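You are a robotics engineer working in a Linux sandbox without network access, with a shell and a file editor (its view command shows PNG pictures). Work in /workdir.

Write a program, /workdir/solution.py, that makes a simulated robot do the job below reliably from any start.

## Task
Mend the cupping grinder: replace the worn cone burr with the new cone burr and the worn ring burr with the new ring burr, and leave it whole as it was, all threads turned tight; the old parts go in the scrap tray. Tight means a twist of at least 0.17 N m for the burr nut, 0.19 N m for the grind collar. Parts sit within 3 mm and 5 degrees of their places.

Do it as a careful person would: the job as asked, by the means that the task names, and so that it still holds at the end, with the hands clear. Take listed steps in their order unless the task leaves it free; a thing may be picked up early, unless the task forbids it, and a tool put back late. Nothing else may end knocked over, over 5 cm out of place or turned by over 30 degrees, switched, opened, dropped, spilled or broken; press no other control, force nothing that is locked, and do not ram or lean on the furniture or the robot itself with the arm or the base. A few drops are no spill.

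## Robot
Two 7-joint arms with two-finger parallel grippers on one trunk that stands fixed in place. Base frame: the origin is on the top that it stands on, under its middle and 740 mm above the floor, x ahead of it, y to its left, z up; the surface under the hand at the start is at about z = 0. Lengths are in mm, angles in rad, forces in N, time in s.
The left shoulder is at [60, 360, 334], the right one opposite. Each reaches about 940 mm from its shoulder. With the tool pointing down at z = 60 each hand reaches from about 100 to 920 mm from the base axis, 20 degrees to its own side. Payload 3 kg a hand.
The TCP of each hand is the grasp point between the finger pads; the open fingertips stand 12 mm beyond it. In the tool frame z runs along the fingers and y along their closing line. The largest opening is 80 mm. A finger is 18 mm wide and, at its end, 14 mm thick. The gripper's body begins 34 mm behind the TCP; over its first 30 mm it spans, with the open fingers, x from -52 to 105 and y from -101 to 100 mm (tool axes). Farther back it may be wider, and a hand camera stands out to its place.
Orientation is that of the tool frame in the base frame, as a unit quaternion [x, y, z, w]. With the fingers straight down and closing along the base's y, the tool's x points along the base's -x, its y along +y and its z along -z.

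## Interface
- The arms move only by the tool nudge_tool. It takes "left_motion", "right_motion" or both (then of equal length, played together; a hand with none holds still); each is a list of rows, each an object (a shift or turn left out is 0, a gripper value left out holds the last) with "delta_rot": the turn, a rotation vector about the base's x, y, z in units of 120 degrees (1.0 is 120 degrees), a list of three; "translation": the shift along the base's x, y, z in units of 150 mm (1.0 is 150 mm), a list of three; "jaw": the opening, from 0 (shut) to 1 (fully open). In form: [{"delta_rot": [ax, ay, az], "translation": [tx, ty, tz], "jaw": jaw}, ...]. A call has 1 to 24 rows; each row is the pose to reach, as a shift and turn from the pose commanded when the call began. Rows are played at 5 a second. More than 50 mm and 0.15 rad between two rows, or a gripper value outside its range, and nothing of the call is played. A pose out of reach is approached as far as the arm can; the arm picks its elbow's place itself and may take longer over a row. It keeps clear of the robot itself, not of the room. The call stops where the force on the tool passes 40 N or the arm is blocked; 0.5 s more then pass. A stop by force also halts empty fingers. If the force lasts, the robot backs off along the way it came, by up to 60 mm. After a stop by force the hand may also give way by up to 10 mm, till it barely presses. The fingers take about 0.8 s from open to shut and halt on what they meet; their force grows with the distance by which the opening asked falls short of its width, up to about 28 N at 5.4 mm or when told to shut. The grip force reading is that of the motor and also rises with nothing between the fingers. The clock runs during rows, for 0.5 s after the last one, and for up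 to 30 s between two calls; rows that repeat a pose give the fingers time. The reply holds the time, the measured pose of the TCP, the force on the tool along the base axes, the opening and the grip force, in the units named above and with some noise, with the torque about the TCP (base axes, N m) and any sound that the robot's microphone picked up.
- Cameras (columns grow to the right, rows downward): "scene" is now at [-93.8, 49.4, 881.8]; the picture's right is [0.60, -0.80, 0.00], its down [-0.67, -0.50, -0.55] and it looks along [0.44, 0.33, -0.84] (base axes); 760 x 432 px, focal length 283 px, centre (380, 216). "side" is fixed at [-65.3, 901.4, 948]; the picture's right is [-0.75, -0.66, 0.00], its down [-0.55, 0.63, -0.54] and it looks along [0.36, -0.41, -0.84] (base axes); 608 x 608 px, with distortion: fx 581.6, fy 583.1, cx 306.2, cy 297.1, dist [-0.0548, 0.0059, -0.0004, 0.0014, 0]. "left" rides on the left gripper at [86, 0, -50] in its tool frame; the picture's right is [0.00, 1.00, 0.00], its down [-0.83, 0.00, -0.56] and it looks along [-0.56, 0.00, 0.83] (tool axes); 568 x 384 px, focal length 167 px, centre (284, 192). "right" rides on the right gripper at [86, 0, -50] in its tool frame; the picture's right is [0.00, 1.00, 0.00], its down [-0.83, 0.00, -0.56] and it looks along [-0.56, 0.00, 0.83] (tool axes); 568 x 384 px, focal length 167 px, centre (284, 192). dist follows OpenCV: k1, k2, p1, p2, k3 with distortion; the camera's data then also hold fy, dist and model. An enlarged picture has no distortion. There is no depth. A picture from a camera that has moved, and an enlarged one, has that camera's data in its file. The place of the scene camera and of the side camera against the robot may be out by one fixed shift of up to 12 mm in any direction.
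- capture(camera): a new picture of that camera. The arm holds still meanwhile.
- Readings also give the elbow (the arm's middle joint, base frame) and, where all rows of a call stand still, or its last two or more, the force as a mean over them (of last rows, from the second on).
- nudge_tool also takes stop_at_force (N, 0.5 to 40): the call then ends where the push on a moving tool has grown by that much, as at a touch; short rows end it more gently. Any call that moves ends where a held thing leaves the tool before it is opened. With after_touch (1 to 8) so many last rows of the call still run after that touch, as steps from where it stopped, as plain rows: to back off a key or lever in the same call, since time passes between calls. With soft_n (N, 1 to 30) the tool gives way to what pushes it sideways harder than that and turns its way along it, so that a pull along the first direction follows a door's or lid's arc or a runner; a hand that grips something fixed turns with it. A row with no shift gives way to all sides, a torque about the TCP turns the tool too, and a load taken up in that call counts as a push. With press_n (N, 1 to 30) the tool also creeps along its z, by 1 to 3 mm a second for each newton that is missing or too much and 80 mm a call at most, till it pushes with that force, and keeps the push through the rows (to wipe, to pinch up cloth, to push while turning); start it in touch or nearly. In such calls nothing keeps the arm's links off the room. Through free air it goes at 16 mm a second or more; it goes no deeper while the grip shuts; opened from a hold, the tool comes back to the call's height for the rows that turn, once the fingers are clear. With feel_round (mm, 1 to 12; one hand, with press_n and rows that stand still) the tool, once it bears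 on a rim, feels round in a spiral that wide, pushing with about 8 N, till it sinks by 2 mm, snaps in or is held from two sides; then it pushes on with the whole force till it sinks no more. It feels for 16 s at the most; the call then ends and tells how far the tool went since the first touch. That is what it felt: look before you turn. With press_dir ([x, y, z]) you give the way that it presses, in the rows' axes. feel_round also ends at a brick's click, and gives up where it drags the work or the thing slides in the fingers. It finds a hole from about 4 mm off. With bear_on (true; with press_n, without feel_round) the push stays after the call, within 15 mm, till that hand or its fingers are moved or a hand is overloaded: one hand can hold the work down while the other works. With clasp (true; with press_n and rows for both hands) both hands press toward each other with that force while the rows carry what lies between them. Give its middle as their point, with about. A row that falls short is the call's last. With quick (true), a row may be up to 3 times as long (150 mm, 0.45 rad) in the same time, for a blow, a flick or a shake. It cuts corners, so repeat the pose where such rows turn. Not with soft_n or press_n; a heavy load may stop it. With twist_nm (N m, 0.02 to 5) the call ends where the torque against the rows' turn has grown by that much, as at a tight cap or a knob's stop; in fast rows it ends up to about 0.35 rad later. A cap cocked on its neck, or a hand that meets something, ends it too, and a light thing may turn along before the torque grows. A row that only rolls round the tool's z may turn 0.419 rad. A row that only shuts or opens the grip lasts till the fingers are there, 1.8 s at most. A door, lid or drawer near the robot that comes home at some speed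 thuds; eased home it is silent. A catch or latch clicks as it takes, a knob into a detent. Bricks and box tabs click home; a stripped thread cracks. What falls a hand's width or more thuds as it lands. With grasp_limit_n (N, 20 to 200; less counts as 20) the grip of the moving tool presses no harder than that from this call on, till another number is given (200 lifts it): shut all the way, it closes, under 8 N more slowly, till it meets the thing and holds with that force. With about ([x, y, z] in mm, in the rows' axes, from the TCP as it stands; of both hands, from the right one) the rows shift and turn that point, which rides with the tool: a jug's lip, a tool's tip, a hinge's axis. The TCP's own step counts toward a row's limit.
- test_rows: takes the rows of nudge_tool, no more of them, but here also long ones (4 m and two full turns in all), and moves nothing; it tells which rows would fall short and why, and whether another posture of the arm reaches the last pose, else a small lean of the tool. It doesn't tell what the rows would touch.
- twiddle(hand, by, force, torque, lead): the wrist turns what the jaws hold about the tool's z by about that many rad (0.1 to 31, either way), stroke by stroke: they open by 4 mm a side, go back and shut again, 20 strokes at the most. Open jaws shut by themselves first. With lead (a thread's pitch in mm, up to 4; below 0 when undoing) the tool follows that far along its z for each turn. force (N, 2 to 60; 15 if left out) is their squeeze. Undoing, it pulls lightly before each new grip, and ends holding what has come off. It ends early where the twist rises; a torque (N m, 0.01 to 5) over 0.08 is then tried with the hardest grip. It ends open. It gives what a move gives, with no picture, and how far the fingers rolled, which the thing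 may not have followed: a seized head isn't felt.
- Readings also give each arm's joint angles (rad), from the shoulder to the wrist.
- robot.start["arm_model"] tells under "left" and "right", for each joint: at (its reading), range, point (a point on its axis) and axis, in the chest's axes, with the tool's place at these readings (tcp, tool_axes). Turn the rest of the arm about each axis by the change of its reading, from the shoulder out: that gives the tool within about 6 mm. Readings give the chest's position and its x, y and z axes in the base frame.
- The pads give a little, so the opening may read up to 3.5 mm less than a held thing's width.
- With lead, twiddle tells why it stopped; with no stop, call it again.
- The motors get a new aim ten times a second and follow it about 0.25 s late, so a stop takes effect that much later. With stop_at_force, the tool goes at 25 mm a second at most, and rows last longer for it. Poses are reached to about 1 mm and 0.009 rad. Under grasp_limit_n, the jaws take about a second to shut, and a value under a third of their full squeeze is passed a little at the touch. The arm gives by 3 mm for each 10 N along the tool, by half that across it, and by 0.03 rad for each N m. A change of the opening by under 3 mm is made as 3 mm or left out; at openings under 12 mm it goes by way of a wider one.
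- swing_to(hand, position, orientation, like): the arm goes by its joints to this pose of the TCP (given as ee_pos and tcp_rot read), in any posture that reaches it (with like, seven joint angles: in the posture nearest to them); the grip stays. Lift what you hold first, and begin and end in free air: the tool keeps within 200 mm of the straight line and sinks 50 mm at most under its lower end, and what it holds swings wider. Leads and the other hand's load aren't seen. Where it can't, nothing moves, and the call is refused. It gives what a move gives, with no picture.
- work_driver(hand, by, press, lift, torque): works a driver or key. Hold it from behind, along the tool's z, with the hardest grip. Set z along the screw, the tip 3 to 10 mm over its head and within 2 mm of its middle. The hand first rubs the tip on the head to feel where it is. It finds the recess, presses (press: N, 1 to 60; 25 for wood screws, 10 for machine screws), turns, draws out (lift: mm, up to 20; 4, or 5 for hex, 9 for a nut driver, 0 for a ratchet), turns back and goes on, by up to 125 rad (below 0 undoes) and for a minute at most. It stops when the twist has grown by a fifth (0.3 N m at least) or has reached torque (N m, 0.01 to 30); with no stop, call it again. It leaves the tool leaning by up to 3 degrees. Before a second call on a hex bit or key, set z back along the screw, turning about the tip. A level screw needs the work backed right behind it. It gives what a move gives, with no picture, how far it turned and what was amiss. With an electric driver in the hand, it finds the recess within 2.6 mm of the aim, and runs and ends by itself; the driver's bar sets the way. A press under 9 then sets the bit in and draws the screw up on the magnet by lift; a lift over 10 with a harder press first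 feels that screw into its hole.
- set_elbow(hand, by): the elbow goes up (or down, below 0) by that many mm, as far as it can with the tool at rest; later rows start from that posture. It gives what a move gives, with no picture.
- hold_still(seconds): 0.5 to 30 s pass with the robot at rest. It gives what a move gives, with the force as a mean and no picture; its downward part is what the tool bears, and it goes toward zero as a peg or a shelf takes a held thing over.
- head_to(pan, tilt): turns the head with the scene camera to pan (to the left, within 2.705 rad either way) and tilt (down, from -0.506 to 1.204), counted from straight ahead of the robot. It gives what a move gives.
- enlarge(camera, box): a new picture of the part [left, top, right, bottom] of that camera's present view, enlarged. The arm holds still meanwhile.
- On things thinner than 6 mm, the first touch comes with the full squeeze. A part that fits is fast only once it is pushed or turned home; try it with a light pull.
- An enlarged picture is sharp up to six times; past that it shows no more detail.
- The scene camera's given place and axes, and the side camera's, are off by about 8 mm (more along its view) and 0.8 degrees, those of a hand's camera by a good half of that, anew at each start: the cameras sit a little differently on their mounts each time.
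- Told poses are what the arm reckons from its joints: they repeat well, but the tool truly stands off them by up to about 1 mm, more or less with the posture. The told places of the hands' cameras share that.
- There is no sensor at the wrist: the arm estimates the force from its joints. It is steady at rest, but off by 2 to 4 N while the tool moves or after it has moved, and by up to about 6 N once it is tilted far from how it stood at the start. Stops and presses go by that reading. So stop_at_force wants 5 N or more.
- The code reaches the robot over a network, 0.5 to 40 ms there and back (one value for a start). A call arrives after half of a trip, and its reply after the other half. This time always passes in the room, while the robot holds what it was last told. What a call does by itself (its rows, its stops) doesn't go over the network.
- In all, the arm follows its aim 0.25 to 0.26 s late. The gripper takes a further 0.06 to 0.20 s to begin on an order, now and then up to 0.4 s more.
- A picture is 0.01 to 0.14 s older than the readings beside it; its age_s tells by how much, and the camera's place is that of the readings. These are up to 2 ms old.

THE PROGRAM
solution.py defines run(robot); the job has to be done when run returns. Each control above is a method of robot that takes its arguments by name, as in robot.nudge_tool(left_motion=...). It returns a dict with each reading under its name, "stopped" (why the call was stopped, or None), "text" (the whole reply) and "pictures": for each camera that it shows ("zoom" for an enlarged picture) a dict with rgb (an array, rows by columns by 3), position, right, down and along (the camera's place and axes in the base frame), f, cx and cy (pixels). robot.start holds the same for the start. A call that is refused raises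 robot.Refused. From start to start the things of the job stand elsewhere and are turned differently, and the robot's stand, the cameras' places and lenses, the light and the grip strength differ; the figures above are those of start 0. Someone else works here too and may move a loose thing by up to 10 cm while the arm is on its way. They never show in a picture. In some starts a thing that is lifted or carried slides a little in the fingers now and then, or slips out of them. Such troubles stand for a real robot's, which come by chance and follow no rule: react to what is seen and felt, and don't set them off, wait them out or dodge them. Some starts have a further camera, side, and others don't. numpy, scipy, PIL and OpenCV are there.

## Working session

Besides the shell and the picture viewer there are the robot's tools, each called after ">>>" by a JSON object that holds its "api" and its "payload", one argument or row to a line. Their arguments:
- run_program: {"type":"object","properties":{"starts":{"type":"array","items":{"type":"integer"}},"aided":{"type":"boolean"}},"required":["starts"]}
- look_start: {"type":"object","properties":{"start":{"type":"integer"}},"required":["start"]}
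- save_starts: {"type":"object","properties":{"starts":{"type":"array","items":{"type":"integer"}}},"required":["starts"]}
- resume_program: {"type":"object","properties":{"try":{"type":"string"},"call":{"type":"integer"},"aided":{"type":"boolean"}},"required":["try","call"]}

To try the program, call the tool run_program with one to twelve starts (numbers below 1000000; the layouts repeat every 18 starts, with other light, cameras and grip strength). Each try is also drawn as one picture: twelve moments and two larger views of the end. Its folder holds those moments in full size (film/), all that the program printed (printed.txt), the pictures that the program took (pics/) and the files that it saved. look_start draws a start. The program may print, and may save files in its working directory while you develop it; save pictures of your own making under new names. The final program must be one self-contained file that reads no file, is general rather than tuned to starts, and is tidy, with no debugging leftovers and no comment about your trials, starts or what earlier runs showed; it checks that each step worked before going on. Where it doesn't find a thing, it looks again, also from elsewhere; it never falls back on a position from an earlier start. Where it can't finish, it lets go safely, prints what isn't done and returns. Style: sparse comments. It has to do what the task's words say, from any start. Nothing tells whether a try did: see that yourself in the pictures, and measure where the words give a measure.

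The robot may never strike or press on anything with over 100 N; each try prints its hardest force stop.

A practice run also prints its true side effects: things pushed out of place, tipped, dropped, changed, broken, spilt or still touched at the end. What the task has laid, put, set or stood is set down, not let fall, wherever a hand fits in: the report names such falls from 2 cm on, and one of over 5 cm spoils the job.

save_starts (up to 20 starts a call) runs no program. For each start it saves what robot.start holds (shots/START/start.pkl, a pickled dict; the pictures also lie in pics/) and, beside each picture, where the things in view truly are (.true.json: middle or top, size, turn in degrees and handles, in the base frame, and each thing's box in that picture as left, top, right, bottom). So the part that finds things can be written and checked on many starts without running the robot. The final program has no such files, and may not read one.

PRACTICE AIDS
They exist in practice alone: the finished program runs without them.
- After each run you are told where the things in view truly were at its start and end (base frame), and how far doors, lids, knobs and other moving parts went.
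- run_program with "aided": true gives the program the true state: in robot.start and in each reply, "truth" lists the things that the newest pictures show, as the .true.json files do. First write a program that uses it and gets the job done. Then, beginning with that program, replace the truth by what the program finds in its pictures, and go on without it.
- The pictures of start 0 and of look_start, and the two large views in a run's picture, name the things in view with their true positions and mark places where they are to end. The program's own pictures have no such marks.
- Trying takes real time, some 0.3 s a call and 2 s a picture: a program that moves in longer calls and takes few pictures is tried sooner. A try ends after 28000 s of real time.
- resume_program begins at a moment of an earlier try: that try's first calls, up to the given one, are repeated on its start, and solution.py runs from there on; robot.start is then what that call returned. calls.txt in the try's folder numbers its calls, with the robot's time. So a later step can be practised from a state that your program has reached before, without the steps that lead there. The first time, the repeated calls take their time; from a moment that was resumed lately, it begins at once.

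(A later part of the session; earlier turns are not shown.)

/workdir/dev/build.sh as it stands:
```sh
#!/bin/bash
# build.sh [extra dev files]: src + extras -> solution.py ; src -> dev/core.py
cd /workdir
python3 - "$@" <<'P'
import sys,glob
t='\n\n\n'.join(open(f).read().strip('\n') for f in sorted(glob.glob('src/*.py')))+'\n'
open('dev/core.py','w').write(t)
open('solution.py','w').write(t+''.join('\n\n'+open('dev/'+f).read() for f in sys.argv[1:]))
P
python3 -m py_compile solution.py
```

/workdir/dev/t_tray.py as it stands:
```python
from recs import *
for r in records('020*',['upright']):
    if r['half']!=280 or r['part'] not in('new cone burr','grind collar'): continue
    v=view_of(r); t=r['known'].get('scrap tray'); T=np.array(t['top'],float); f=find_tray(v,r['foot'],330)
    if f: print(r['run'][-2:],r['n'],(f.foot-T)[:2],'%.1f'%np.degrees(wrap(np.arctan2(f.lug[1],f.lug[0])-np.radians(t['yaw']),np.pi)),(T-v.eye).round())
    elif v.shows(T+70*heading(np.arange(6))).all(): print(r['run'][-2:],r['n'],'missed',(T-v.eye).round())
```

```bash
cd /workdir; cat dev/xlib.py dev/e9.py; cat dev/t_wide.py dev/t_close.py dev/t_cal.py dev/t_scene.py dev/t_held.py; ls runs/020* | head; ls runs/020*/ -R | head -40
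```

```text
import numpy as np, pickle
from scipy.spatial.transform import Rotation as Rot
np.set_printoptions(precision=2, suppress=True, linewidth=160)
DOWN=np.diag([-1.,1,-1])
def down(yaw): return Rot.from_euler('z',yaw).as_matrix()@DOWN
def proj(p,X):
    d=np.array(X,float)-p['position']
    z=d@p['along']
    return p['cx']+p['f']*(d@p['right'])/z, p['cy']+p['f']*(d@p['down'])/z
class X:
    def __init__(s,robot,h='left'):
        s.robot=robot; s.h=h; s.r=robot.hold_still(seconds=0.5); s.log=[]
    def pos(s): return np.array(s.r[s.h+'_ee_pos'],float)
    def rot(s): return Rot.from_quat(s.r[s.h+'_tcp_rot']).as_matrix()
    def show(s,tag=''):
        r=s.r;h=s.h
        extra=[l for l in r['text'].split('\n') if not l.startswith(('left_','right_','chest','head pan','time','left joints','right joints','stopped in','stops so far'))]
        print(f"{tag} t={r['time']} p={r[h+'_ee_pos']} rv={np.degrees(Rot.from_matrix(s.rot()@DOWN.T).as_rotvec())} F={r[h+'_contact_force']} T={r[h+'_torque']} o={r[h+'_opening']} g={r[h+'_grip_force']} q7={r[h+'_joint angles'][6]} stop={(r['stopped'] or '')[:70]} {extra}")
    def go(s,p=None,R=None,jaw=None,step=45,hold=0,tag=None,**kw):
        p0,R0=s.pos(),s.rot()
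        d=np.zeros(3) if p is None else np.array(p,float)-p0
        rv=np.zeros(3) if R is None else Rot.from_matrix(R@R0.T).as_rotvec()
        n=max(1,int(np.ceil(max(np.linalg.norm(d)/step,np.linalg.norm(rv)/0.14))))
        k=int(np.ceil(n/(24-hold))); m=int(np.ceil(n/k))
        for j in range(k):
            rows=[dict(translation=list(d/k*min(i+1,m)/m/150),delta_rot=list(rv/k*min(i+1,m)/m/np.radians(120))) for i in range(m+hold)]
            if jaw is not None:
                for x in rows: x['jaw']=jaw/80
            s.r=s.robot.nudge_tool(**{s.h+'_motion':rows},**kw)
            if s.r['stopped']: break
        if tag: s.show(tag)
        return s.r
    def to(s,p,R,tag=None,**kw):
        s.go(p,R,**kw); s.go(p,R,tag=tag,hold=1)
    def jaw(s,w,tag=None,**kw):
        s.r=s.robot.nudge_tool(**{s.h+'_motion':[dict(jaw=w/80)]*2},**kw)
        if tag: s.show(tag)
    def zoom(s,P,rad,cam=None,full=False):
        cam=cam or s.h
        c=s.robot.capture(camera=cam); p=c['pictures'][cam]
        u,v=proj(p,P); z=(np.array(P)-p['position'])@p['along']; a=max(rad*p['f']/z,p['rgb'].shape[0]/12); b=a*p['rgb'].shape[1]/p['rgb'].shape[0]
        H,W=p['rgb'].shape[:2]; a=min(a,H/2); b=min(b,W/2); u=np.clip(u,b,W-b); v=np.clip(v,a,H-a)
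        r=s.robot.enlarge(camera=cam,box=[max(0,u-b),max(0,v-a),min(W,u+b),min(H,v+a)])
        s.truth=r.get('truth') or c.get('truth')
        return r['pictures']['zoom']
    def tr(s,*names):
        for t in s.truth or []:
            if any(n in t['name'] for n in names): print('   ',t['name'],t['centre'],t['size'],t['yaw'],t['tilt'],t['foot_top_z'])
    def roll(s,ang,dz=0.,jaw=None,step=0.41,hold=0,tag=None,fix=None,**kw):
        n=int(np.ceil(abs(ang)/step)); a=-s.rot()[:,2]
        d=np.array([0,0,dz]); e=np.zeros(3)
        if fix is not None: e[:2]=(np.array(fix)-s.pos())[:2]
        rows=[dict(translation=list((e+d*min(i+1,n)/n)/150),delta_rot=[0,0,ang*min(i+1,n)/n/np.radians(120)]) for i in range(n+hold)]
        s.r=s.robot.nudge_tool(**{s.h+'_motion':rows},**kw)
        if tag: s.show(tag)
    def q7(s): return s.r[s.h+'_joint angles'][6]
    def rel(s,d,n=1,hold=0,tag=None,**kw):
        rows=[dict(translation=list(np.array(d)*min(i+1,n)/n/150)) for i in range(n+hold)]
        s.r=s.robot.nudge_tool(**{s.h+'_motion':rows},**kw)
        if tag: s.show(tag)
    def true(s,*names):
        s.truth=s.robot.capture(camera=s.h).get('truth'); s.tr(*names)
    def unscrew(s,G,z,pitch,w,name):
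        for k in range(8):
            s.roll(-3.3-s.q7()); s.go([G[0],G[1],z]); s.go([G[0],G[1],z],tag='ready')
            s.jaw(0,tag='grip')
            a=1.75-s.q7(); s.roll(a,dz=pitch*a/6.283,tag='turned'); z+=pitch*a/6.283
            z0=s.pos()[2]; s.rel([0,0,4],n=2,hold=2,tag='pull'); s.true(name)
            if s.pos()[2]-z0>2.8: return
            s.rel([0,0,-4]); s.jaw(w+10)
    def get(s,name):
        s.truth=s.robot.capture(camera=s.h).get('truth')
        return [t for t in s.truth if t['name']==name][0]
    def yaw(s): return Rot.from_matrix(s.rot()@DOWN.T).as_rotvec()[2]
    def screw(s,G,z,pitch,w,name,n,tw=0.3):
        for k in range(n):
            if k:
                s.jaw(w+10); s.roll(1.9-s.q7(),fix=G); s.go([G[0],G[1],z]); s.jaw(0)
            a=-3.4-s.q7(); s.roll(a,dz=pitch*a/6.283-(1.2 if k else 0),twist_nm=tw,tag='turned'); z+=pitch*a/6.283
            s.true(name)
            if s.r['stopped']: return

    def seat(s,G,name,zseat,pitch,w):
        z=s.pos()[2]; first=True
        for k in range(9):
            if not first or s.q7()<0:
                s.jaw(w+10); s.roll(1.9-s.q7(),fix=G); s.go([G[0],G[1],z]); s.jaw(0)
            first=False
            while s.q7()>-2.8:
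                t=s.get(name); left=t['centre'][2]-zseat
                a=max(-3.3-s.q7(),-(left-0.5)/pitch*6.283) if left>0.6 else -0.4
                y0=t['yaw']; 
                if left>0.6: s.roll(a,dz=pitch*a/6.283-0.3)
                else: s.roll(a,step=0.1,dz=pitch*a/6.283,twist_nm=0.5)
                t=s.get(name); r=s.r
                turned=(t['yaw']-y0-np.degrees(a)+180)%360-180
                print(f"a={a:.2f} lag={turned:.0f} yaw={t['yaw']} z={t['centre'][2]} tcp={s.pos()[2]} F={r['left_contact_force']} T={r['left_torque']} {(r['stopped'] or '')[:60]}",[l for l in r['text'].split('\n') if 'heard' in l])
                z=s.pos()[2]
                if left<0.6 and (r['stopped'] or turned>15): break
            else: continue
            break
        for i in range(5):
            s.roll(-0.06,hold=1); t=s.get(name); print('step',round(np.degrees(s.yaw()),1),t['yaw'],s.r['left_torque'],s.r['left_opening'],[l for l in s.r['text'].split('\n') if 'heard' in l])
def run(robot):
    s=X(robot,'left'); N='worn ring burr'
    def say(tag):
        t=s.get(N); r=s.r
        print(tag,r['left_ee_pos'],r['left_contact_force'],r['left_opening'],r['left_grip_force'],t['centre'],t['yaw'],t['tilt'],(r['stopped'] or '')[:60],[l for l in r['text'].split('\n') if 'heard' in l or 'thud' in l])
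    say('start')
    for i in range(14):
        s.rel([0,0,3 if i<8 else 8]); say('up')
        if s.r['stopped']: break
from recs import *
import time
from multiprocessing import Pool
R=[r for r in records('020*',['upright']) if r['half']==280 and r['part'].startswith('new')]
def job(r):
    v=view_of(r); p=PARTS[r['part']]; t0=time.time()
    ticks=np.arange(-300,301,60); C=r['foot']+np.stack(np.meshgrid(ticks,ticks,[0.]),-1).reshape(-1,3); C=C[v.shows(C,0)]
    P,k=match(v,p,[Pose(c) for c in C],33,(3,3,0.3,0.01,0.01,0))
    t=r['known'].get(p.name); T=np.array(t['centre'],float) if t else None
    vis=t is not None and v.shows(T,15)
    return r['run'][-2:],r['n'],p.name,vis,round(k,2),(P.foot-T)[:2] if t else None,warmth(v,p,P),round(time.time()-t0,1),len(C)
if __name__=='__main__':
    with Pool(2) as pool:
        for x in sorted(pool.map(job,R),key=lambda x:(x[2],x[4])): print(*x)
from recs import *
import time
from multiprocessing import Pool
R=[r for r in records(sys.argv[1],['upright']) if r['half']==20 and r['cal'] and r['t']]
def tint(view,part,pose):
    round_ = heading(np.arange(24) * TURN / 24)
    points = np.concatenate([radius * round_ + height * UP for radius, height in (part.section + np.roll(part.section, 1, 0)) / 2])
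    colours = view.colours(view.project(visible(view, part, pose, points, points)[0]))
    colours = (colours[~np.isnan(colours[:, 0])] + 6) / (view.ground + 6)
    return np.median(colours.mean(1)),np.median(colours[:, 0] / colours[:, 2])
def job(r):
    v=view_of(r); p=PARTS[r['part']]; t0=time.time(); T=true_pose(r); D=(3,3,2,0.03,0.03,0.1)
    P,k=match(v,p,p.resting(r['foot'],p.rests),20,D); t1=time.time()-t0
    other=[match(v,p,p.resting(r['foot'],[t]),20,D)[1] for t in p.rests[1:]]+[0,0]
    return p.name,r['foot'][2]>50,r['run'][-2:],r['n'],round(k,2),(P.foot-T.foot)@r['hand'][1],round(np.degrees(P.tilt),1),tint(v,p,P),other[:2],t1
if __name__=='__main__':
    with Pool(2) as pool: X=[x for x in pool.map(job,R) if x]
    for key in sorted({x[:2] for x in X}):
        Y=[x for x in X if x[:2]==key]; G=[x for x in Y if norm(x[5])<3.5 and x[6]<3]
        if G:
            w=np.array([x[7] for x in G])
            print(key[0],int(key[1]),len(G),'sup',np.percentile([x[4] for x in G],[0,50]),'err',np.mean([x[5] for x in G],0),np.std([x[5] for x in G],0),'tilt',max(x[6] for x in G),'bright',np.percentile(w[:,0],[0,100]),'r/b',np.percentile(w[:,1],[0,100]),'other',np.max([x[8] for x in G],0),'%.1f'%G[0][9])
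        for x in Y:
            if not any(x is g for g in G): print('   ??',*x[2:7])
from recs import *
import time
for d in sorted(glob.glob('/workdir/runs/'+sys.argv[1])):
    A=pickle.load(open(d+'/rec.pkl','rb')); R={r['n']:r for r in records(os.path.basename(d),['upright'])}; out={}
    for m in A:
        if m['kind']!='mount': continue
        p=PARTS[m['part']]; views=[]; t0=time.time(); s=[]; ages=[]
        ns=[n for n in R if R[n]['cam']==m['cam'] and not R[n]['cal'] and R[n]['part']==p.name and R[n]['half']<50]
        for n in ns:
            r=R[n]; pic=load(r['file']); v=View(pic,None,r['hand']); ages.append(pic.get('age_s'))
            P,k=match(v,p,[Pose(r['foot']+z*UP) for z in (-8,-4,0,4,8)],r['half'],(3,3,5,0.02,0.02,0)); s.append(k)
            if k>0.35: views.append((v,P.foot+p.face*P.axis))
        T=np.array(m['known'][p.name]['centre'])
        mount,P,miss=solve_mount(views,R[ns[0]]['foot'][2]+p.face); out[m['cam']]=mount
        print(d[-2:],m['cam'][0],p.name[:6],mount*[1,1,1,100,100,100],(P-T)[:2],'xy',norm(miss[:,:2]),'z',miss[:,2])
    pickle.dump(out,open(d+'/mounts.pkl','wb'))
from recs import *
import time
for r in records('020*',['upright']):
    if r['half']!=300: continue
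    v=view_of(r); t0=time.time(); ticks=np.arange(-300,301,100); C=r['foot']+np.stack(np.meshgrid(ticks,ticks,[0.]),-1).reshape(-1,3); C=C[v.shows(C,0)]
    P,k=match(v,LID,[Pose(c) for c in C],55,(3,3,2,0.03,0.03,0.1),np.eye(3)); print(r['run'],round(k,2),P and P.foot-true_pose(r).foot,round(time.time()-t0,1))
from recs import *
from multiprocessing import Pool
import time
R=[r for r in records(sys.argv[1],['held']) if r['t']]
def job(r):
    v=view_of(r); p=PARTS[r['part']]; P0=Pose(*r['pose']); rot=v.hand[1]; t0=time.time()
    A,a=fit(v,p,P0,(0.5,0.5,0.5,0.005,0.005,0),rot); B,b=find_held(v,p,P0); mid=lambda P:P.foot+P.axis*p.height/2; T=np.array(r['t']['centre'])
    return p.name,r['run'][-2:],r['n'],'true',(T-mid(P0))@rot,r['t']['tilt'],'| tight %.2f'%a,(mid(A)-T)@rot,'| free %.2f'%b,(mid(B)-T)@rot,'%.1f'%np.degrees(B.tilt),round(time.time()-t0,1),a,b,np.degrees(B.tilt)
if __name__=='__main__':
    with Pool(2) as pool: X=sorted(pool.map(job,R),key=lambda x:x[:3])
    for n in sorted({x[0] for x in X}):
        Y=[x for x in X if x[0]==n]; G=[x for x in Y if norm(x[4])<2]
        print(n,len(G),'tight',np.percentile([x[12] for x in G],[0,50]),np.mean([x[7] for x in G],0),np.std([x[7] for x in G],0),'free',np.percentile([x[13] for x in G],[0,50]),np.mean([x[9] for x in G],0),np.std([x[9] for x in G],0),'tilt err',np.percentile([abs(x[14]-x[5]) for x in G],[50,90,100]),'gain',np.percentile([x[13]-x[12] for x in G],[50,90,100]))
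        for x in Y:
            if norm(x[4])>=2 or norm(x[9])>2 or x[13]-x[12]>0.08: print('    ',*x[1:12])
runs/020_start36:
calls.txt
film
film.png
log.txt
mounts.pkl
pics
printed.txt
rec.pkl
solution.py
runs/020_start36/:
calls.txt
film
film.png
log.txt
mounts.pkl
pics
printed.txt
rec.pkl
solution.py
states.pkl

runs/020_start36/film:
00_0s.png
01_32s.png
02_65s.png
03_99s.png
04_139s.png
05_197s.png
06_306s.png
07_423s.png
08_552s.png
09_649s.png
10_760s.png
11_849s.png

runs/020_start36/pics:
000_left.json
000_left.png
000_right.json
000_right.png
000_scene.json
000_scene.png
000_side.json
000_side.png
008_scene.json
008_scene.png
009_zoom.json
009_zoom.png
012_zoom.json
```

```bash
cd /workdir; sed -i "s/T=np.array(t\['top'\],float)/T=np.array(t.get('top') or t['centre'],float)/" dev/t_tray.py; dev/build.sh; cd dev; time python3 t_tray.py; cd ..; sed -n 1,400p runs/020_start36/log.txt | cut -c1-190 | awk 'NR<130'
```

```text
36 23 [ 2.37 -1.6 ] -0.1 [  50. -204. -425.]
36 24 [ 2.38 -1.53] -0.2 [  50. -204. -425.]
36 26 [ 2.31 -1.54] -0.3 [  50. -204. -425.]
38 38 [1.33 0.02] -0.2 [  66. -235. -417.]
41 124 [ 2.37 -6.43] 0.6 [-114. -417. -410.]
41 129 [ 3.29 -4.42] 0.0 [ 121. -364. -411.]
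41 131 [ 4.09 -3.73] 0.6 [ 121. -364. -411.]
41 136 [-0.27 -1.88] 0.6 [ -23.  -11. -403.]
41 149 [ 0.26 -0.46] 0.6 [ -49.   40. -388.]
41 159 [ 0.64 -3.93] -0.2 [ -96. -442. -395.]
41 162 [ 1.52 -3.43] 0.6 [ 133. -356. -395.]
41 170 [ 3.32 -0.39] 0.1 [ 150.   27. -388.]
41 187 [-0.31 -3.93] -0.1 [  12. -414. -396.]
41 191 [ 1.74 -4.03] 0.1 [ 119. -338. -395.]
41 193 [ 4.97 -1.87] 0.1 [ 219. -160. -389.]
41 196 [-0.03 -1.18] 0.6 [-174.  -84. -388.]
41 197 [ 0.11 -1.32] 0.6 [-174.  -84. -388.]
47 41 [ 4.17 -3.92] 0.8 [ 140. -272. -436.]
47 42 [ 4.37 -3.81] 0.1 [ 140. -272. -436.]
47 44 [ 4.12 -3.91] 0.4 [ 140. -272. -436.]
50 38 [-0.07 -3.23] 0.2 [  86. -277. -435.]
52 30 [-0.35 -2.78] 0.0 [  23. -202. -426.]
52 34 [-0.21 -2.6 ] -0.1 [  23. -202. -426.]
52 37 [-2.83 -1.7 ] -0.3 [ -54. -282. -399.]
52 43 [-3.12 -0.84] -0.1 [ -70. -156. -399.]
53 41 [ 1.72 -6.11] -0.0 [  21. -294. -424.]
53 45 [ 1.82 -6.16] -0.2 [  21. -294. -424.]
  #1 t=3 l swing e=[-0.8 -0.2 0.0] dq=0.08 p=[-141.2 797.7 486.2] yaw=1.20 tilt=0.003 F=[0.9 2.5 -0.2] Tz=0.08 o=79.9 m=0.95  
  #2 t=6 r swing e=[0.1 -0.6 -0.1] dq=0.02 p=[551.7 -459.2 500.9] yaw=-0.40 tilt=0.008 F=[1.4 0.4 0.1] Tz=0.07 o=79.9 m=1.20  
  #3 t=8 r swing e=[-0.2 -0.2 0.3] dq=0.00 p=[241.5 -716.5 520.3] yaw=-0.80 tilt=0.006 F=[1.4 -0.6 0.0] Tz=-0.27 o=79.9 m=0.96  
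  #4 t=10 r swing e=[-0.4 0.5 -0.3] dq=0.07 p=[-100.5 -709.5 471.8] yaw=-1.20 tilt=0.002 F=[0.6 -1.3 0.1] Tz=0.07 o=79.9 m=0.79  
  V7 hopper lid half=300 got=[353.8 417.4 231.6] truth=[356.0, 400.0, 245.0] yaw=-90.0 tilt=0 err=[-2.2 17.4 0.6]
calibrate ['left', 'hopper lid'] #7 real=12 cpu=1
  #8 t=14 l swing e=[0.8 -0.3 0.2] dq=0.01 p=[254.4 701.0 408.3] yaw=0.58 tilt=0.016 F=[0.3 0.1 0.9] Tz=0.08 o=79.9 m=0.64  
  #9 t=16 l swing e=[0.7 -0.1 0.2] dq=0.01 p=[356.7 399.9 306.7] yaw=-0.00 tilt=0.006 F=[1.5 1.3 1.7] Tz=0.03 o=79.9 m=0.20  
  V10 hopper lid half=45 got=[353.8 395.3 232.4] truth=[356.0, 400.0, 245.0] yaw=-90.0 tilt=0 err=[-2.2 -4.7 1.4]
  #11 t=20 l swing e=[-0.1 0.4 0.2] dq=0.02 p=[353.7 395.8 306.7] yaw=2.10 tilt=0.004 F=[0.3 2.1 1.8] Tz=0.03 o=79.9 m=0.19  
  V12 hopper lid half=20 got=[362.5 401.0 232.3] truth=[356.0, 400.0, 245.0] yaw=-90.0 tilt=0 err=[6.5 1.0 1.3]
  #13 t=21 l swing e=[-0.1 -0.1 0.2] dq=0.02 p=[362.4 401.0 386.7] yaw=1.70 tilt=0.006 F=[-0.2 0.4 -0.4] Tz=-0.02 o=79.9 m=0.39  
  V14 hopper lid half=20 got=[362.4 399.1 232.1] truth=[356.0, 400.0, 245.0] yaw=-90.0 tilt=0 err=[6.4 -0.9 1.1]
  #15 t=27 l swing e=[0.1 -0.1 -0.2] dq=0.00 p=[362.5 399.0 386.3] yaw=-2.10 tilt=0.002 F=[0.3 1.2 1.1] Tz=0.06 o=79.9 m=0.39  
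  V16 hopper lid half=20 got=[352.5 405.7 232.0] truth=[356.0, 400.0, 245.0] yaw=-90.0 tilt=0 err=[-3.5 5.7 1.0]
  #17 t=28 l swing e=[0.5 0.4 -0.0] dq=0.03 p=[353.0 406.1 306.5] yaw=-2.10 tilt=0.003 F=[1.2 1.1 2.1] Tz=0.04 o=79.9 m=0.19  
  V18 hopper lid half=20 got=[353.0 405.6 232.6] truth=[356.0, 400.0, 245.0] yaw=-90.0 tilt=0 err=[-3.0 5.6 1.6]
  #19 t=32 l swing e=[-0.3 -0.1 0.4] dq=0.00 p=[352.7 405.5 386.9] yaw=0.00 tilt=0.004 F=[0.2 3.3 -0.5] Tz=0.09 o=79.9 m=0.37  
  V20 hopper lid half=20 got=[354.0 394.9 232.1] truth=[356.0, 400.0, 245.0] yaw=-90.0 tilt=0 err=[-2.0 -5.1 1.1]
  MOUNT [3.59 1.35 2.62 0.07 1.18 -0.88] at=[356.41 400.71 231.00] truth=[356.0, 400.0, 245.0] yaw=-90.0 tilt=0 err=0.47 views=[10, 12, 14, 16, 18, 20]
  V21 leaflet ('[624.8 434.0 0.0]', -94) [616.0, 431.0, 133.0] yaw=-98.0 tilt=0
search ['', '[356.4 400.7 0.0]'] #21 real=37 cpu=2
  V22 new cone burr half=280 got=None truth=[181.0, 697.0, 11.0] yaw=-49.0 tilt=0 err=
  V22 new ring burr half=280 got=[365.6 564.9 0.0] truth=[368.0, 564.0, 11.0] yaw=19.0 tilt=0 err=[-2.4 0.9 0.0]
  V22 tray None ([320.0, 207.0, 4.0], 107.0)
  V23 new cone burr half=280 got=None truth=[181.0, 697.0, 11.0] yaw=-49.0 tilt=0 err=
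  V23 tray ('[324.7 206.7 0.0]', 108) ([320.0, 207.0, 4.0], 107.0)
  V24 new cone burr half=280 got=None truth=[181.0, 697.0, 11.0] yaw=-49.0 tilt=0 err=
  V25 new cone burr half=280 got=[613.6 420.9 0.0] truth=[181.0, 697.0, 11.0] yaw=-49.0 tilt=0 err=[432.6 -276.1 0.0]
  V26 new cone burr half=280 got=None truth=[181.0, 697.0, 11.0] yaw=-49.0 tilt=0 err=
  V27 new cone burr half=280 got=None truth=[181.0, 697.0, 11.0] yaw=-49.0 tilt=0 err=
  V28 new cone burr half=280 got=[176.9 694.7 0.0] truth=[181.0, 697.0, 11.0] yaw=-49.0 tilt=0 err=[-4.1 -2.3 0.0]
remove ['hopper lid'] #28 real=44 cpu=3
take ['hopper lid', ''] #28 real=44 cpu=3
  #29 t=36 l swing e=[0.2 -0.4 0.7] dq=0.00 p=[356.6 400.3 307.2] yaw=0.00 tilt=0.004 F=[1.0 0.9 -0.4] Tz=-0.09 o=79.9 m=0.20  
  V30 hopper lid half=20 got=[356.2 400.6 231.0] truth=[356.0, 400.0, 245.0] yaw=-90.0 tilt=0 err=[0.2 0.6 0.0]
  #31 t=37 l n2 d=[0.0 0.0 0.0] rz=0.00 jaw=36 p=[356.4 400.3 306.9] yaw=0.00 tilt=0.004 F=[-0.3 -0.1 0.2] Tz=-0.10 o=36.0 m=0.20  
  #32 t=38 l n1 d=[-0.2 0.3 -28.4] rz=0.00 p=[355.9 401.0 277.6] yaw=0.00 tilt=0.010 F=[-0.4 2.6 -0.4] Tz=0.04 o=36.0 m=0.15  
  #33 t=39 l n1 d=[0.3 -0.4 0.9] rz=0.00 p=[356.6 400.5 279.1] yaw=0.00 tilt=0.004 F=[0.1 2.8 -0.3] Tz=0.03 o=36.0 m=0.14  
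  #34 t=40 l n6 d=[-0.0 -0.0 -22.6] rz=0.00 stop_at_force=6 p=[356.8 400.3 256.3] yaw=-0.00 tilt=0.002 F=[0.7 1.8 0.6] Tz=0.05 o=36.0 m=0.11  
  #35 t=41 l n1 d=[-0.6 0.3 0.2] rz=0.00 p=[355.7 401.0 256.4] yaw=-0.00 tilt=0.004 F=[0.5 1.4 0.2] Tz=0.10 o=36.0 m=0.10  
  #36 t=42 l n1 d=[0.5 -0.4 0.1] rz=0.00 p=[356.7 400.4 256.4] yaw=0.00 tilt=0.003 F=[0.6 1.3 -0.1] Tz=0.09 o=36.0 m=0.11  
  #37 t=43 l n2 d=[0.0 0.0 0.0] rz=0.00 jaw=0 p=[356.7 400.4 256.4] yaw=0.00 tilt=0.004 F=[0.4 1.3 0.0] Tz=0.09 o=21.1 m=0.11  
  #38 t=44 l n3 d=[0.0 0.0 32.0] rz=0.00 p=[356.4 400.4 288.7] yaw=-0.00 tilt=0.002 F=[-2.5 0.9 0.7] Tz=-0.09 o=21.1 m=0.16  
  V39 held hopper lid moved=[-0.0 0.3 -0.2] tilt=0.1 (was 0.2) s=0.60 truth moved=[-0.1 -0.4 -0.7] [356.0, 400.0, 278.0] yaw=-90.0 tilt=0 lug=-0
set_down ['left', '[496.4 80.7 0.0]'] #39 real=58 cpu=4
  #40 t=47 l swing e=[0.4 -0.3 0.0] dq=0.07 p=[497.1 80.1 195.4] yaw=-0.79 tilt=0.004 F=[-1.6 1.1 0.2] Tz=0.06 o=21.1 m=0.72  
  #41 t=48 l swing e=[0.3 0.2 0.3] dq=0.01 p=[497.0 80.5 75.7] yaw=-0.78 tilt=0.006 F=[1.0 2.2 -0.3] Tz=0.18 o=21.1 m=0.71  
  V42 held hopper lid moved=[0.6 0.2 -0.2] tilt=0.3 (was 0.1) s=0.63 truth moved=[0.6 -0.4 0.3] [496.0, 81.0, 64.0] yaw=-135.0 tilt=0 lug=-45
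  #43 t=49 l n1 d=[-0.3 -0.2 -20.3] rz=0.00 p=[496.4 80.6 55.4] yaw=-0.78 tilt=0.006 F=[1.3 1.6 -0.8] Tz=-0.13 o=21.1 m=0.72  
  #44 t=51 l n7 d=[-0.0 -0.0 -26.0] rz=0.00 stop_at_force=6 p=[496.0 80.1 29.2] yaw=-0.78 tilt=0.004 F=[0.2 1.2 0.9] Tz=0.02 o=21.1 m=0.74  
  #45 t=52 l n4 d=[-0.0 -0.0 -7.8] rz=0.00 stop_at_force=6 p=[496.8 79.9 25.3] yaw=-0.78 tilt=0.004 F=[1.1 1.2 2.5] Tz=0.04 o=21.1 m=0.74 STOP stopped in row 4 (left hand): the force on the 
  #46 t=54 l n2 d=[0.0 0.0 0.0] rz=0.00 jaw=30 p=[496.2 80.2 24.8] yaw=-0.78 tilt=0.004 F=[0.9 1.1 2.0] Tz=0.01 o=30.2 m=0.74  
  #47 t=55 l n4 d=[0.0 0.0 50.0] rz=0.00 p=[496.2 79.8 75.1] yaw=-0.78 tilt=0.004 F=[0.3 0.0 1.4] Tz=0.07 o=30.2 m=0.71  
  V48 hopper lid half=20 got=[496.8 80.8 0.0] truth=[496.0, 81.0, 14.0] yaw=-135.0 tilt=0 err=[0.8 -0.2 0.0]
remove ['bean hopper'] #48 real=71 cpu=5
take ['bean hopper', ''] #48 real=71 cpu=5
  #49 t=57 l swing e=[0.2 -0.2 -0.1] dq=0.06 p=[496.3 79.4 194.7] yaw=-0.78 tilt=0.006 F=[1.0 1.0 0.7] Tz=0.03 o=30.2 m=0.71  
  #50 t=60 l swing e=[-0.4 0.5 -0.1] dq=0.04 p=[455.7 706.7 337.6] yaw=0.21 tilt=0.022 F=[0.1 2.0 1.8] Tz=0.04 o=30.2 m=0.90  
  #51 t=62 l swing e=[0.0 -0.0 -0.1] dq=0.07 p=[-140.4 797.9 486.1] yaw=1.20 tilt=0.006 F=[0.9 0.7 0.5] Tz=-0.17 o=30.2 m=0.94  
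calibrate ['right', 'bean hopper'] #51 real=78 cpu=5
  #52 t=65 r swing e=[0.1 0.2 0.3] dq=0.03 p=[320.3 -688.1 438.9] yaw=-0.63 tilt=0.013 F=[2.1 -1.2 -2.0] Tz=0.06 o=79.9 m=0.79  
  #53 t=67 r swing e=[-0.2 0.2 -0.5] dq=0.00 p=[501.9 -276.0 399.5] yaw=-0.06 tilt=0.006 F=[0.0 -0.6 -0.3] Tz=-0.10 o=79.9 m=0.78  
  #54 t=70 r swing e=[-0.3 0.3 0.1] dq=0.06 p=[356.1 401.0 281.1] yaw=0.40 tilt=0.351 F=[1.9 0.5 -0.6] Tz=0.03 o=79.9 m=0.82  
  V55 bean hopper half=45 got=[352.6 393.1 155.2] truth=[356.0, 400.0, 196.0] yaw=-90.0 tilt=0 err=[-3.4 -6.9 1.2]
  #56 t=74 r swing e=[-0.2 -0.2 0.0] dq=0.03 p=[352.4 392.9 281.0] yaw=2.10 tilt=0.350 F=[-0.5 -1.5 0.5] Tz=-0.12 o=79.9 m=0.88  
  V57 bean hopper half=20 got=[363.8 397.6 155.0] truth=[356.0, 400.0, 196.0] yaw=-90.0 tilt=0 err=[7.8 -2.4 1.0]
  #58 t=76 r swing e=[0.2 -0.3 0.0] dq=0.01 p=[364.0 397.3 361.0] yaw=1.70 tilt=0.349 F=[1.2 -1.4 -0.8] Tz=-0.20 o=79.9 m=0.84  
  V59 bean hopper half=20 got=[362.1 394.4 156.8] truth=[356.0, 400.0, 196.0] yaw=-90.0 tilt=0 err=[6.1 -5.6 2.8]
  #60 t=80 r swing e=[0.0 0.2 0.1] dq=0.06 p=[362.1 394.6 361.1] yaw=-2.10 tilt=0.349 F=[1.6 -1.1 -0.6] Tz=0.10 o=79.9 m=0.79  
  V61 bean hopper half=20 got=None truth=[356.0, 400.0, 196.0] yaw=-90.0 tilt=0 err=
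  #62 t=81 r swing e=[0.3 -0.1 -0.5] dq=0.01 p=[356.3 399.9 280.5] yaw=-2.10 tilt=0.349 F=[2.2 -0.3 0.4] Tz=0.06 o=79.9 m=0.82  
  V63 bean hopper half=20 got=None truth=[356.0, 400.0, 196.0] yaw=-90.0 tilt=0 err=
  #64 t=85 r swing e=[0.0 -0.4 -0.0] dq=0.03 p=[202.5 66.5 400.0] yaw=1.73 tilt=0.000 F=[2.5 -1.0 -0.6] Tz=0.02 o=79.9 m=0.78  
  #65 t=88 r swing e=[-0.1 0.2 0.0] dq=0.02 p=[126.1 31.5 185.7] yaw=1.40 tilt=0.687 F=[0.9 -0.4 -1.8] Tz=-0.16 o=79.9 m=0.83  
  #66 t=90 r swing e=[-0.2 -0.5 -0.1] dq=0.07 p=[223.2 58.9 399.8] yaw=0.40 tilt=0.003 F=[1.4 -0.6 -1.7] Tz=0.00 o=79.9 m=0.49  
  #67 t=92 r swing e=[0.3 -0.4 -0.2] dq=0.04 p=[296.2 268.1 302.7] yaw=0.39 tilt=0.108 F=[0.4 -0.7 -0.5] Tz=-0.02 o=79.9 m=0.65  
  #68 t=94 r swing e=[-0.3 -0.2 0.0] dq=0.04 p=[355.7 399.8 361.0] yaw=0.40 tilt=0.346 F=[2.3 -1.4 -1.4] Tz=-0.06 o=79.9 m=0.60  
  V69 bean hopper half=20 got=[351.8 393.0 156.0] truth=[356.0, 400.0, 196.0] yaw=-90.0 tilt=0 err=[-4.2 -7.0 2.0]
  MOUNT [7.72 2.52 6.22 0.11 -2.51 1.82] at=[356.29 399.99 154.00] truth=[356.0, 400.0, 196.0] yaw=-90.0 tilt=0 err=1.32 views=[55, 57, 59, 61, 63, 69]
  #70 t=96 r swing e=[0.0 -0.0 -0.3] dq=0.02 p=[345.3 358.7 329.7] yaw=-0.26 tilt=0.002 F=[0.4 -0.5 0.6] Tz=0.03 o=79.9 m=0.57  
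  #71 t=97 r swing e=[-0.3 0.4 0.4] dq=0.05 p=[345.0 359.1 281.4] yaw=-0.26 tilt=0.004 F=[0.2 -1.3 -0.7] Tz=0.16 o=79.9 m=0.56  
  V72 bean hopper half=20 got=None truth=[356.0, 400.0, 196.0] yaw=-90.0 tilt=0 err=
  #73 t=99 r n2 d=[0.0 0.0 0.0] rz=0.00 jaw=30 p=[345.0 359.1 281.1] yaw=-0.26 tilt=0.004 F=[0.2 -1.3 -0.6] Tz=0.14 o=30.4 m=0.56  
  #74 t=100 r n1 d=[-0.1 -0.3 -28.1] rz=-0.00 p=[345.0 358.0 253.2] yaw=-0.26 tilt=0.006 F=[0.7 0.0 1.3] Tz=0.03 o=30.4 m=0.57  
  #75 t=102 r n6 d=[-0.0 -0.0 -22.2] rz=0.00 stop_at_force=6 p=[345.1 358.7 230.4] yaw=-0.26 tilt=0.006 F=[0.1 -1.8 0.8] Tz=0.07 o=30.4 m=0.57  
  #76 t=102 r n1 d=[-0.2 0.1 0.6] rz=-0.00 p=[344.8 358.7 231.2] yaw=-0.26 tilt=0.004 F=[0.4 -1.2 0.6] Tz=0.15 o=30.4 m=0.57  
  #77 t=104 r n2 d=[0.0 0.0 0.0] rz=0.00 jaw=0 p=[344.8 358.8 231.5] yaw=-0.26 tilt=0.004 F=[0.1 -1.3 1.0] Tz=0.17 o=3.5 m=0.57  
  #78 t=105 r n3 d=[0.0 0.0 36.0] rz=0.00 p=[344.9 358.5 267.0] yaw=-0.26 tilt=0.004 F=[1.2 -0.3 -1.4] Tz=-0.11 o=3.5 m=0.57  
  V79 held bean hopper moved=[0.7 -0.8 0.4] tilt=1.0 (was 0.1) s=0.30 truth moved=[-0.1 -0.7 -0.6] [356.0, 399.0, 232.0] yaw=-91.0 tilt=0 lug=0
set_down ['right', '[216.4 60.7 0.0]'] #79 real=121 cpu=7
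  #80 t=106 r swing e=[-0.3 -0.2 0.1] dq=0.02 p=[345.3 357.8 317.2] yaw=-0.26 tilt=0.004 F=[1.4 1.2 -0.8] Tz=-0.17 o=3.5 m=0.58  
  #81 t=110 r swing e=[0.0 0.3 0.0] dq=0.02 p=[246.7 30.7 127.5] yaw=0.78 tilt=0.002 F=[1.1 -1.6 -1.1] Tz=-0.06 o=3.5 m=0.41  
  V82 held bean hopper moved=[-1.9 -0.1 0.8] tilt=1.2 (was 0.1) s=0.34 truth moved=[0.5 0.3 -0.0] [216.0, 61.0, 92.0] yaw=-30.0 tilt=0 lug=60
  #83 t=111 r n1 d=[-0.1 -0.3 -20.0] rz=-0.00 p=[246.3 30.2 107.4] yaw=0.78 tilt=0.002 F=[1.3 -1.0 -0.8] Tz=0.20 o=3.5 m=0.41  
  #84 t=113 r n7 d=[-0.0 -0.0 -25.9] rz=0.00 stop_at_force=6 p=[246.9 30.2 81.1] yaw=0.78 tilt=0.002 F=[1.4 -1.3 -0.3] Tz=0.19 o=3.5 m=0.42  
  #85 t=114 r n4 d=[-0.0 -0.0 -7.6] rz=0.00 stop_at_force=6 p=[247.1 30.5 77.5] yaw=0.78 tilt=0.004 F=[1.2 -1.2 0.9] Tz=0.10 o=3.5 m=0.43 STOP stopped in row 4 (right hand): the force on the
  #86 t=115 r n2 d=[0.0 0.0 0.0] rz=0.00 jaw=20 p=[246.8 30.1 77.5] yaw=0.78 tilt=0.008 F=[1.0 -0.8 0.2] Tz=0.10 o=20.4 m=0.43  
  #87 t=117 r n4 d=[0.0 0.0 50.0] rz=0.00 p=[246.3 29.7 127.5] yaw=0.78 tilt=0.008 F=[2.6 -0.3 0.7] Tz=-0.15 o=20.4 m=0.41  
  V88 bean hopper half=20 got=None truth=[216.0, 60.0, 42.0] yaw=-30.0 tilt=0 err=
remove ['grind collar'] #88 real=140 cpu=8
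take ['grind collar', ''] #88 real=140 cpu=8
  #89 t=120 r swing e=[-0.1 -0.5 0.4] dq=0.02 p=[474.7 -334.4 270.6] yaw=0.11 tilt=0.034 F=[1.2 -0.9 -0.9] Tz=-0.07 o=20.4 m=0.46  
  #90 t=122 r swing e=[-0.3 0.0 0.3] dq=0.03 p=[253.4 -639.4 400.3] yaw=-0.55 tilt=0.004 F=[1.1 -1.0 -0.1] Tz=-0.12 o=20.4 m=0.50  
  #91 t=124 r swing e=[-0.4 -0.1 0.2] dq=0.07 p=[-100.5 -710.1 472.3] yaw=-1.20 tilt=0.003 F=[2.8 -0.2 -1.9] Tz=0.02 o=20.4 m=0.79  
  #92 t=126 l swing e=[0.3 -0.3 -0.1] dq=0.01 p=[305.1 689.8 358.0] yaw=0.36 tilt=0.104 F=[1.0 -0.4 1.2] Tz=-0.06 o=30.2 m=0.58  
  #93 t=128 l swing e=[-0.0 -0.2 0.1] dq=0.04 p=[356.4 400.5 206.1] yaw=-0.26 tilt=0.006 F=[2.0 1.1 -0.5] Tz=0.01 o=30.2 m=0.06  
  V94 grind collar half=20 got=None truth=[356.0, 400.0, 144.0] yaw=-90.0 tilt=0 err=
  #95 t=130 l n2 d=[0.0 0.0 0.0] rz=0.00 jaw=72 p=[356.5 400.6 206.0] yaw=-0.26 tilt=0.004 F=[2.1 1.1 -0.5] Tz=0.02 o=72.5 m=0.06  
  #96 t=132 l n7 d=[0.0 0.0 0.0] rz=-2.60 p=[356.3 400.4 205.7] yaw=-2.87 tilt=0.004 F=[0.9 2.4 0.2] Tz=-0.07 o=72.5 m=0.04  
  #97 t=132 l n1 d=[-0.3 -0.4 -27.7] rz=-0.00 p=[355.7 400.3 179.0] yaw=-2.86 tilt=0.006 F=[0.9 3.1 0.5] Tz=-0.03 o=72.5 m=0.02  
  #98 t=133 l n1 d=[0.3 -0.3 -1.0] rz=-0.01 p=[356.3 399.8 177.1] yaw=-2.86 tilt=0.006 F=[-0.4 3.0 1.4] Tz=0.01 o=72.5 m=0.01  
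  #99 t=135 l n6 d=[-0.0 -0.0 -21.1] rz=0.00 stop_at_force=6 p=[356.2 400.0 155.2] yaw=-2.86 tilt=0.006 F=[0.3 0.1 1.1] Tz=0.13 o=72.5 m=0.00  
  #100 t=136 l n1 d=[-0.2 0.0 0.8] rz=-0.01 p=[356.6 399.9 157.0] yaw=-2.87 tilt=0.006 F=[0.6 0.0 0.7] Tz=0.08 o=72.5 m=0.01  
  #101 t=136 l n1 d=[-0.6 0.1 -1.0] rz=0.00 p=[355.2 400.5 155.8] yaw=-2.87 tilt=0.006 F=[1.3 -0.1 1.3] Tz=0.14 o=72.5 m=0.00  
  #102 t=137 l n1 d=[0.8 -0.5 0.2] rz=0.00 p=[356.6 400.1 155.8] yaw=-2.87 tilt=0.004 F=[0.5 0.2 1.0] Tz=0.17 o=72.5 m=0.01  
  #103 t=138 l n1 d=[-0.6 -0.1 0.2] rz=0.00 p=[355.5 399.3 156.0] yaw=-2.87 tilt=0.004 F=[0.3 0.6 0.7] Tz=0.06 o=72.5 m=0.01  
  #104 t=139 l n2 d=[0.0 0.0 0.0] rz=0.00 jaw=0 p=[355.6 399.8 156.1] yaw=-2.87 tilt=0.006 F=[0.1 0.3 1.1] Tz=0.02 o=58.7 m=0.01  
unscrew ['left', 'grind collar'] #104 real=159 cpu=8
  #105 t=143 l n13 d=[0.0 0.0 1.6] rz=4.98 p=[355.9 400.1 157.5] yaw=2.11 tilt=0.002 F=[3.1 4.0 3.7] Tz=0.01 o=58.7 m=0.09  
  #106 t=144 l n4 d=[0.0 0.0 4.0] rz=0.00 p=[355.9 400.0 157.6] yaw=2.11 tilt=0.004 F=[5.9 5.1 -8.0] Tz=0.02 o=58.7 m=0.09  
  #107 t=145 l n1 d=[-0.0 -0.0 -4.0] rz=0.00 p=[356.0 400.1 157.6] yaw=2.11 tilt=0.004 F=[1.6 3.3 2.9] Tz=-0.05 o=58.7 m=0.09  
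  #108 t=146 l n2 d=[0.0 0.0 0.0] rz=0.00 jaw=72 p=[355.9 400.1 157.5] yaw=2.12 tilt=0.004 F=[-0.6 1.3 1.0] Tz=-0.03 o=71.5 m=0.09  
  #109 t=149 l n12 d=[0.0 0.0 0.0] rz=-4.59 p=[356.0 399.4 157.5] yaw=-2.49 tilt=0.006 F=[-0.2 0.5 -0.2] Tz=0.10 o=71.5 m=0.01  
  #110 t=151 l n2 d=[0.0 0.0 0.0] rz=0.00 jaw=0 p=[355.8 399.9 158.1] yaw=-2.48 tilt=0.004 F=[0.3 1.1 0.0] Tz=0.04 o=57.8 m=0.01  
  #111 t=154 l n12 d=[0.0 0.0 1.5] rz=4.63 p=[355.7 400.5 159.4] yaw=2.15 tilt=0.007 F=[4.6 7.3 -1.6] Tz=0.01 o=57.8 m=0.09  
  #112 t=155 l n4 d=[0.0 0.0 4.0] rz=0.00 p=[355.7 400.5 159.6] yaw=2.15 tilt=0.007 F=[9.4 10.1 -12.5] Tz=0.07 o=57.8 m=0.09  
  #113 t=156 l n1 d=[-0.0 -0.0 -4.0] rz=0.00 p=[355.8 400.5 159.6] yaw=2.15 tilt=0.008 F=[-0.2 5.9 5.9] Tz=-0.05 o=57.8 m=0.09  
  #114 t=157 l n2 d=[0.0 0.0 0.0] rz=0.00 jaw=72 p=[355.8 399.2 158.9] yaw=2.15 tilt=0.004 F=[0.4 0.9 1.2] Tz=-0.02 o=71.8 m=0.09  
real	0m2.467s
user	0m2.424s
sys	0m0.301s
```

View /workdir/runs/020_start41/film.png

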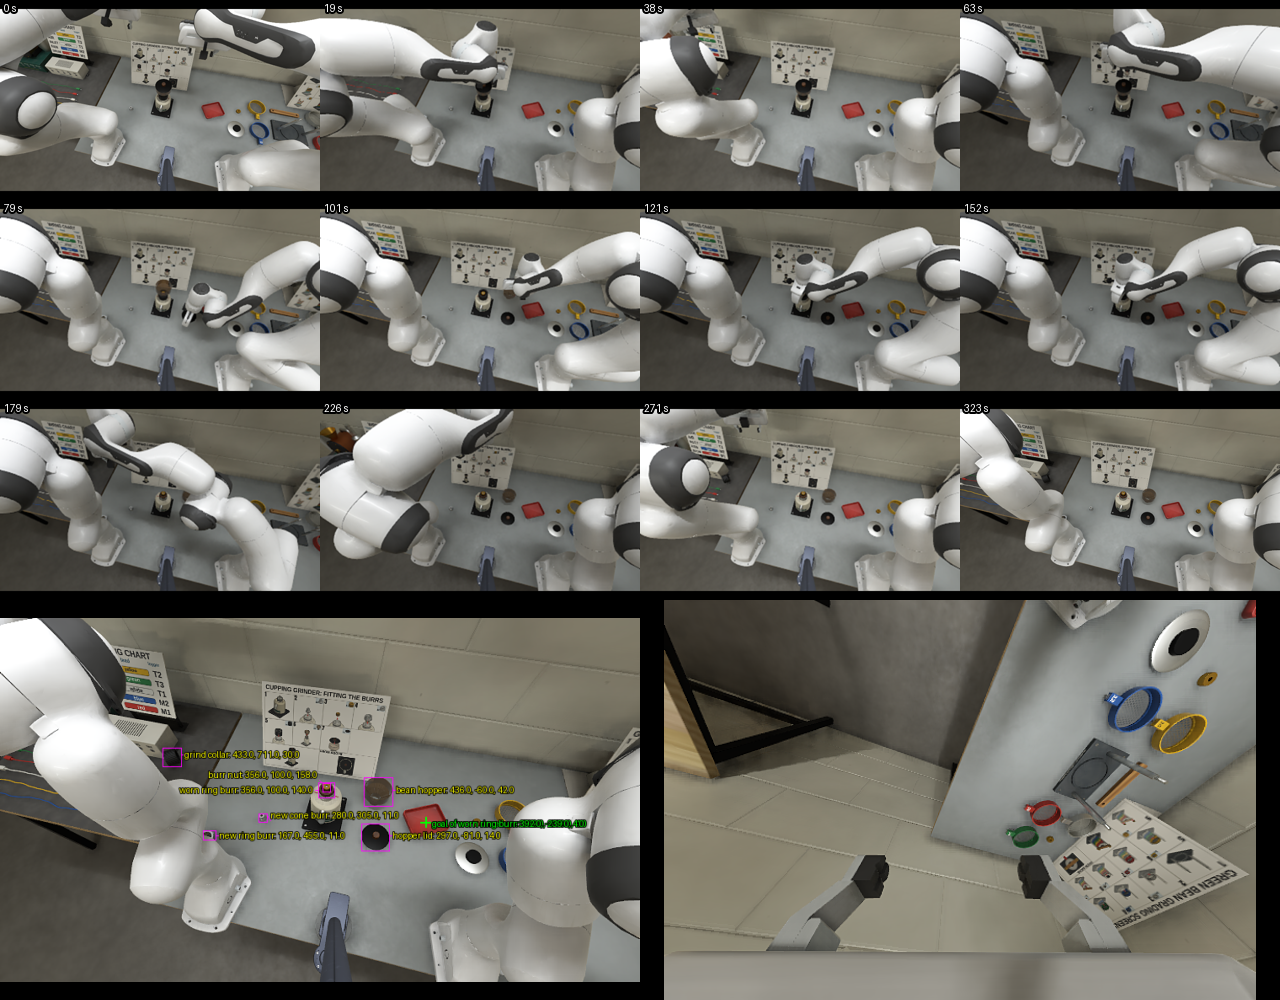

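```bash
cd /workdir; for s in 36 38 40 41 42 44 47 49 50 51 52 53; do echo "$s: $(tail -2 runs/020_start$s/log.txt | head -1| cut -c1-160)"; done; grep -n "install\|insert\|screw_on" runs/020_start36/log.txt; grep -h "STOP" runs/020_start*/log.txt | sed 's/.*STOP//' | sed 's/row [0-9]*//; s/left\|right//' | cut -c1-200| sort | uniq -c | sort -rn | head -20
```

```text
36:   #619 t=849 l n2 d=[-49.0 19.0 -6.5] rz=0.00 p=[398.2 380.8 162.9] yaw=2.07 tilt=0.038 F=[2.9 -3.9 0.2] Tz=0.10 o=14.6 m=0.19 STOP stopped in row 2 (left hand)
38:   #1187 t=1367 r swing e=[-0.4 0.3 0.2] dq=0.07 p=[-100.7 -709.4 472.1] yaw=-1.20 tilt=0.002 F=[-1.0 -0.2 1.0] Tz=-0.26 o=79.6 m=0.79  
40:   #1081 t=1221 r n2 d=[-40.7 -42.1 -6.6] rz=0.00 p=[383.5 132.6 161.2] yaw=-1.85 tilt=0.043 F=[1.7 6.1 -1.8] Tz=-0.21 o=18.9 m=0.64 STOP stopped in row 2 (right
41:   V224 grind collar half=280 got=None truth=[433.0, 711.0, 30.0] yaw=37.0 tilt=90 err=
42: take ['worn ring burr', ''] #144 real=272 cpu=15
44: take ['worn ring burr', ''] #143 real=257 cpu=15
47:   #423 t=557 l n10 d=[0.0 0.0 -0.8] rz=-4.03 p=[357.0 199.2 163.5] yaw=2.52 tilt=0.004 F=[-0.5 -0.4 0.7] Tz=0.27 o=22.1 m=0.13  
49: take ['worn ring burr', ''] #158 real=318 cpu=20
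50:   #437 t=589 l n11 d=[0.0 0.0 -0.9] rz=-4.33 p=[355.8 48.9 163.6] yaw=2.15 tilt=0.003 F=[1.5 -4.7 0.7] Tz=0.12 o=22.0 m=0.30  
51:   #433 t=579 r n11 d=[0.0 0.0 -0.8] rz=-4.19 p=[356.0 100.2 164.0] yaw=-0.75 tilt=0.002 F=[-1.8 -1.7 2.7] Tz=0.15 o=22.0 m=0.45  
52:   #458 t=655 r n11 d=[0.0 0.0 -0.8] rz=-4.18 p=[305.1 350.2 163.5] yaw=-0.17 tilt=0.002 F=[-0.8 -2.8 -1.2] Tz=0.03 o=22.4 m=0.48  
53:   #414 t=557 r n11 d=[0.0 0.0 -0.8] rz=-4.10 p=[306.7 149.1 164.2] yaw=-0.69 tilt=0.002 F=[2.7 2.1 0.9] Tz=0.08 o=22.0 m=0.54  
279:install ['new cone burr'] #250 real=465 cpu=17
295:insert ['left'] #264 real=482 cpu=19
309:install ['burr nut'] #276 real=503 cpu=19
324:insert ['left'] #289 real=519 cpu=20
334:screw_on ['left'] #298 real=534 cpu=20
432:install ['new ring burr'] #395 real=726 cpu=21
450:insert ['left'] #409 real=747 cpu=23
462:install ['grind collar'] #420 real=769 cpu=23
472:insert ['left'] #428 real=783 cpu=24
485:screw_on ['left'] #440 real=817 cpu=25
665:TRACE run:1483 > run:1354 > work:1349 > persist:1462 > persist:1339 > g:1453 > install:1323 > g:1453 > screw_on:1250 > regrip:1163 > reach:656
    344  stopped in  ( hand): the torque grew by the amount asked; the commanded pose is  
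     65  stopped in  ( hand): the force on the tool changed by as much as was asked; the  
     36  stopped in  ( hand): the torque grew by the amount asked; the commanded pose is n 
     13  stopped in  ( hand): the force on the tool changed by as much as was asked; the c 
      8  stopped in  ( hand): the force on the tool changed by as much as was asked; the 
      6  stopped in  ( hand): the force on the tool passed its limit at 40 N (the readings 
      4  stopped in  ( hand): the force on the tool passed its limit at 40 N (the reading 
      3  stopped in  ( hand): the held thing left the tool; the commanded pose is now the  
      2  stopped in  ( hand): the torque grew by the amount asked; the commanded pose is 
      2  stopped in  ( hand): the force on the tool passed its limit at 48 N (the reading 
      1  stopped in  ( hand): the held thing left the tool; the commanded pose is now the 
      1  stopped in  ( hand): the force on the tool passed its limit at 54 N (the reading 
      1  stopped in  ( hand): the force on the tool passed its limit at 53 N (the reading 
      1  stopped in  ( hand): the force on the tool passed its limit at 49 N (the reading 
      1  stopped in  ( hand): the force on the tool passed its limit at 44 N (the readings 
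      1  stopped in  ( hand): the force on the tool passed its limit at 44 N (the reading 
      1  stopped in  ( hand): the force on the tool passed its limit at 43 N (the readings 
      1  stopped ( hand): the held thing left the tool; the commanded pose is now the measured heard: thud | stopped (right hand): the held thing left the tool; the commanded pose is now the measured one
```

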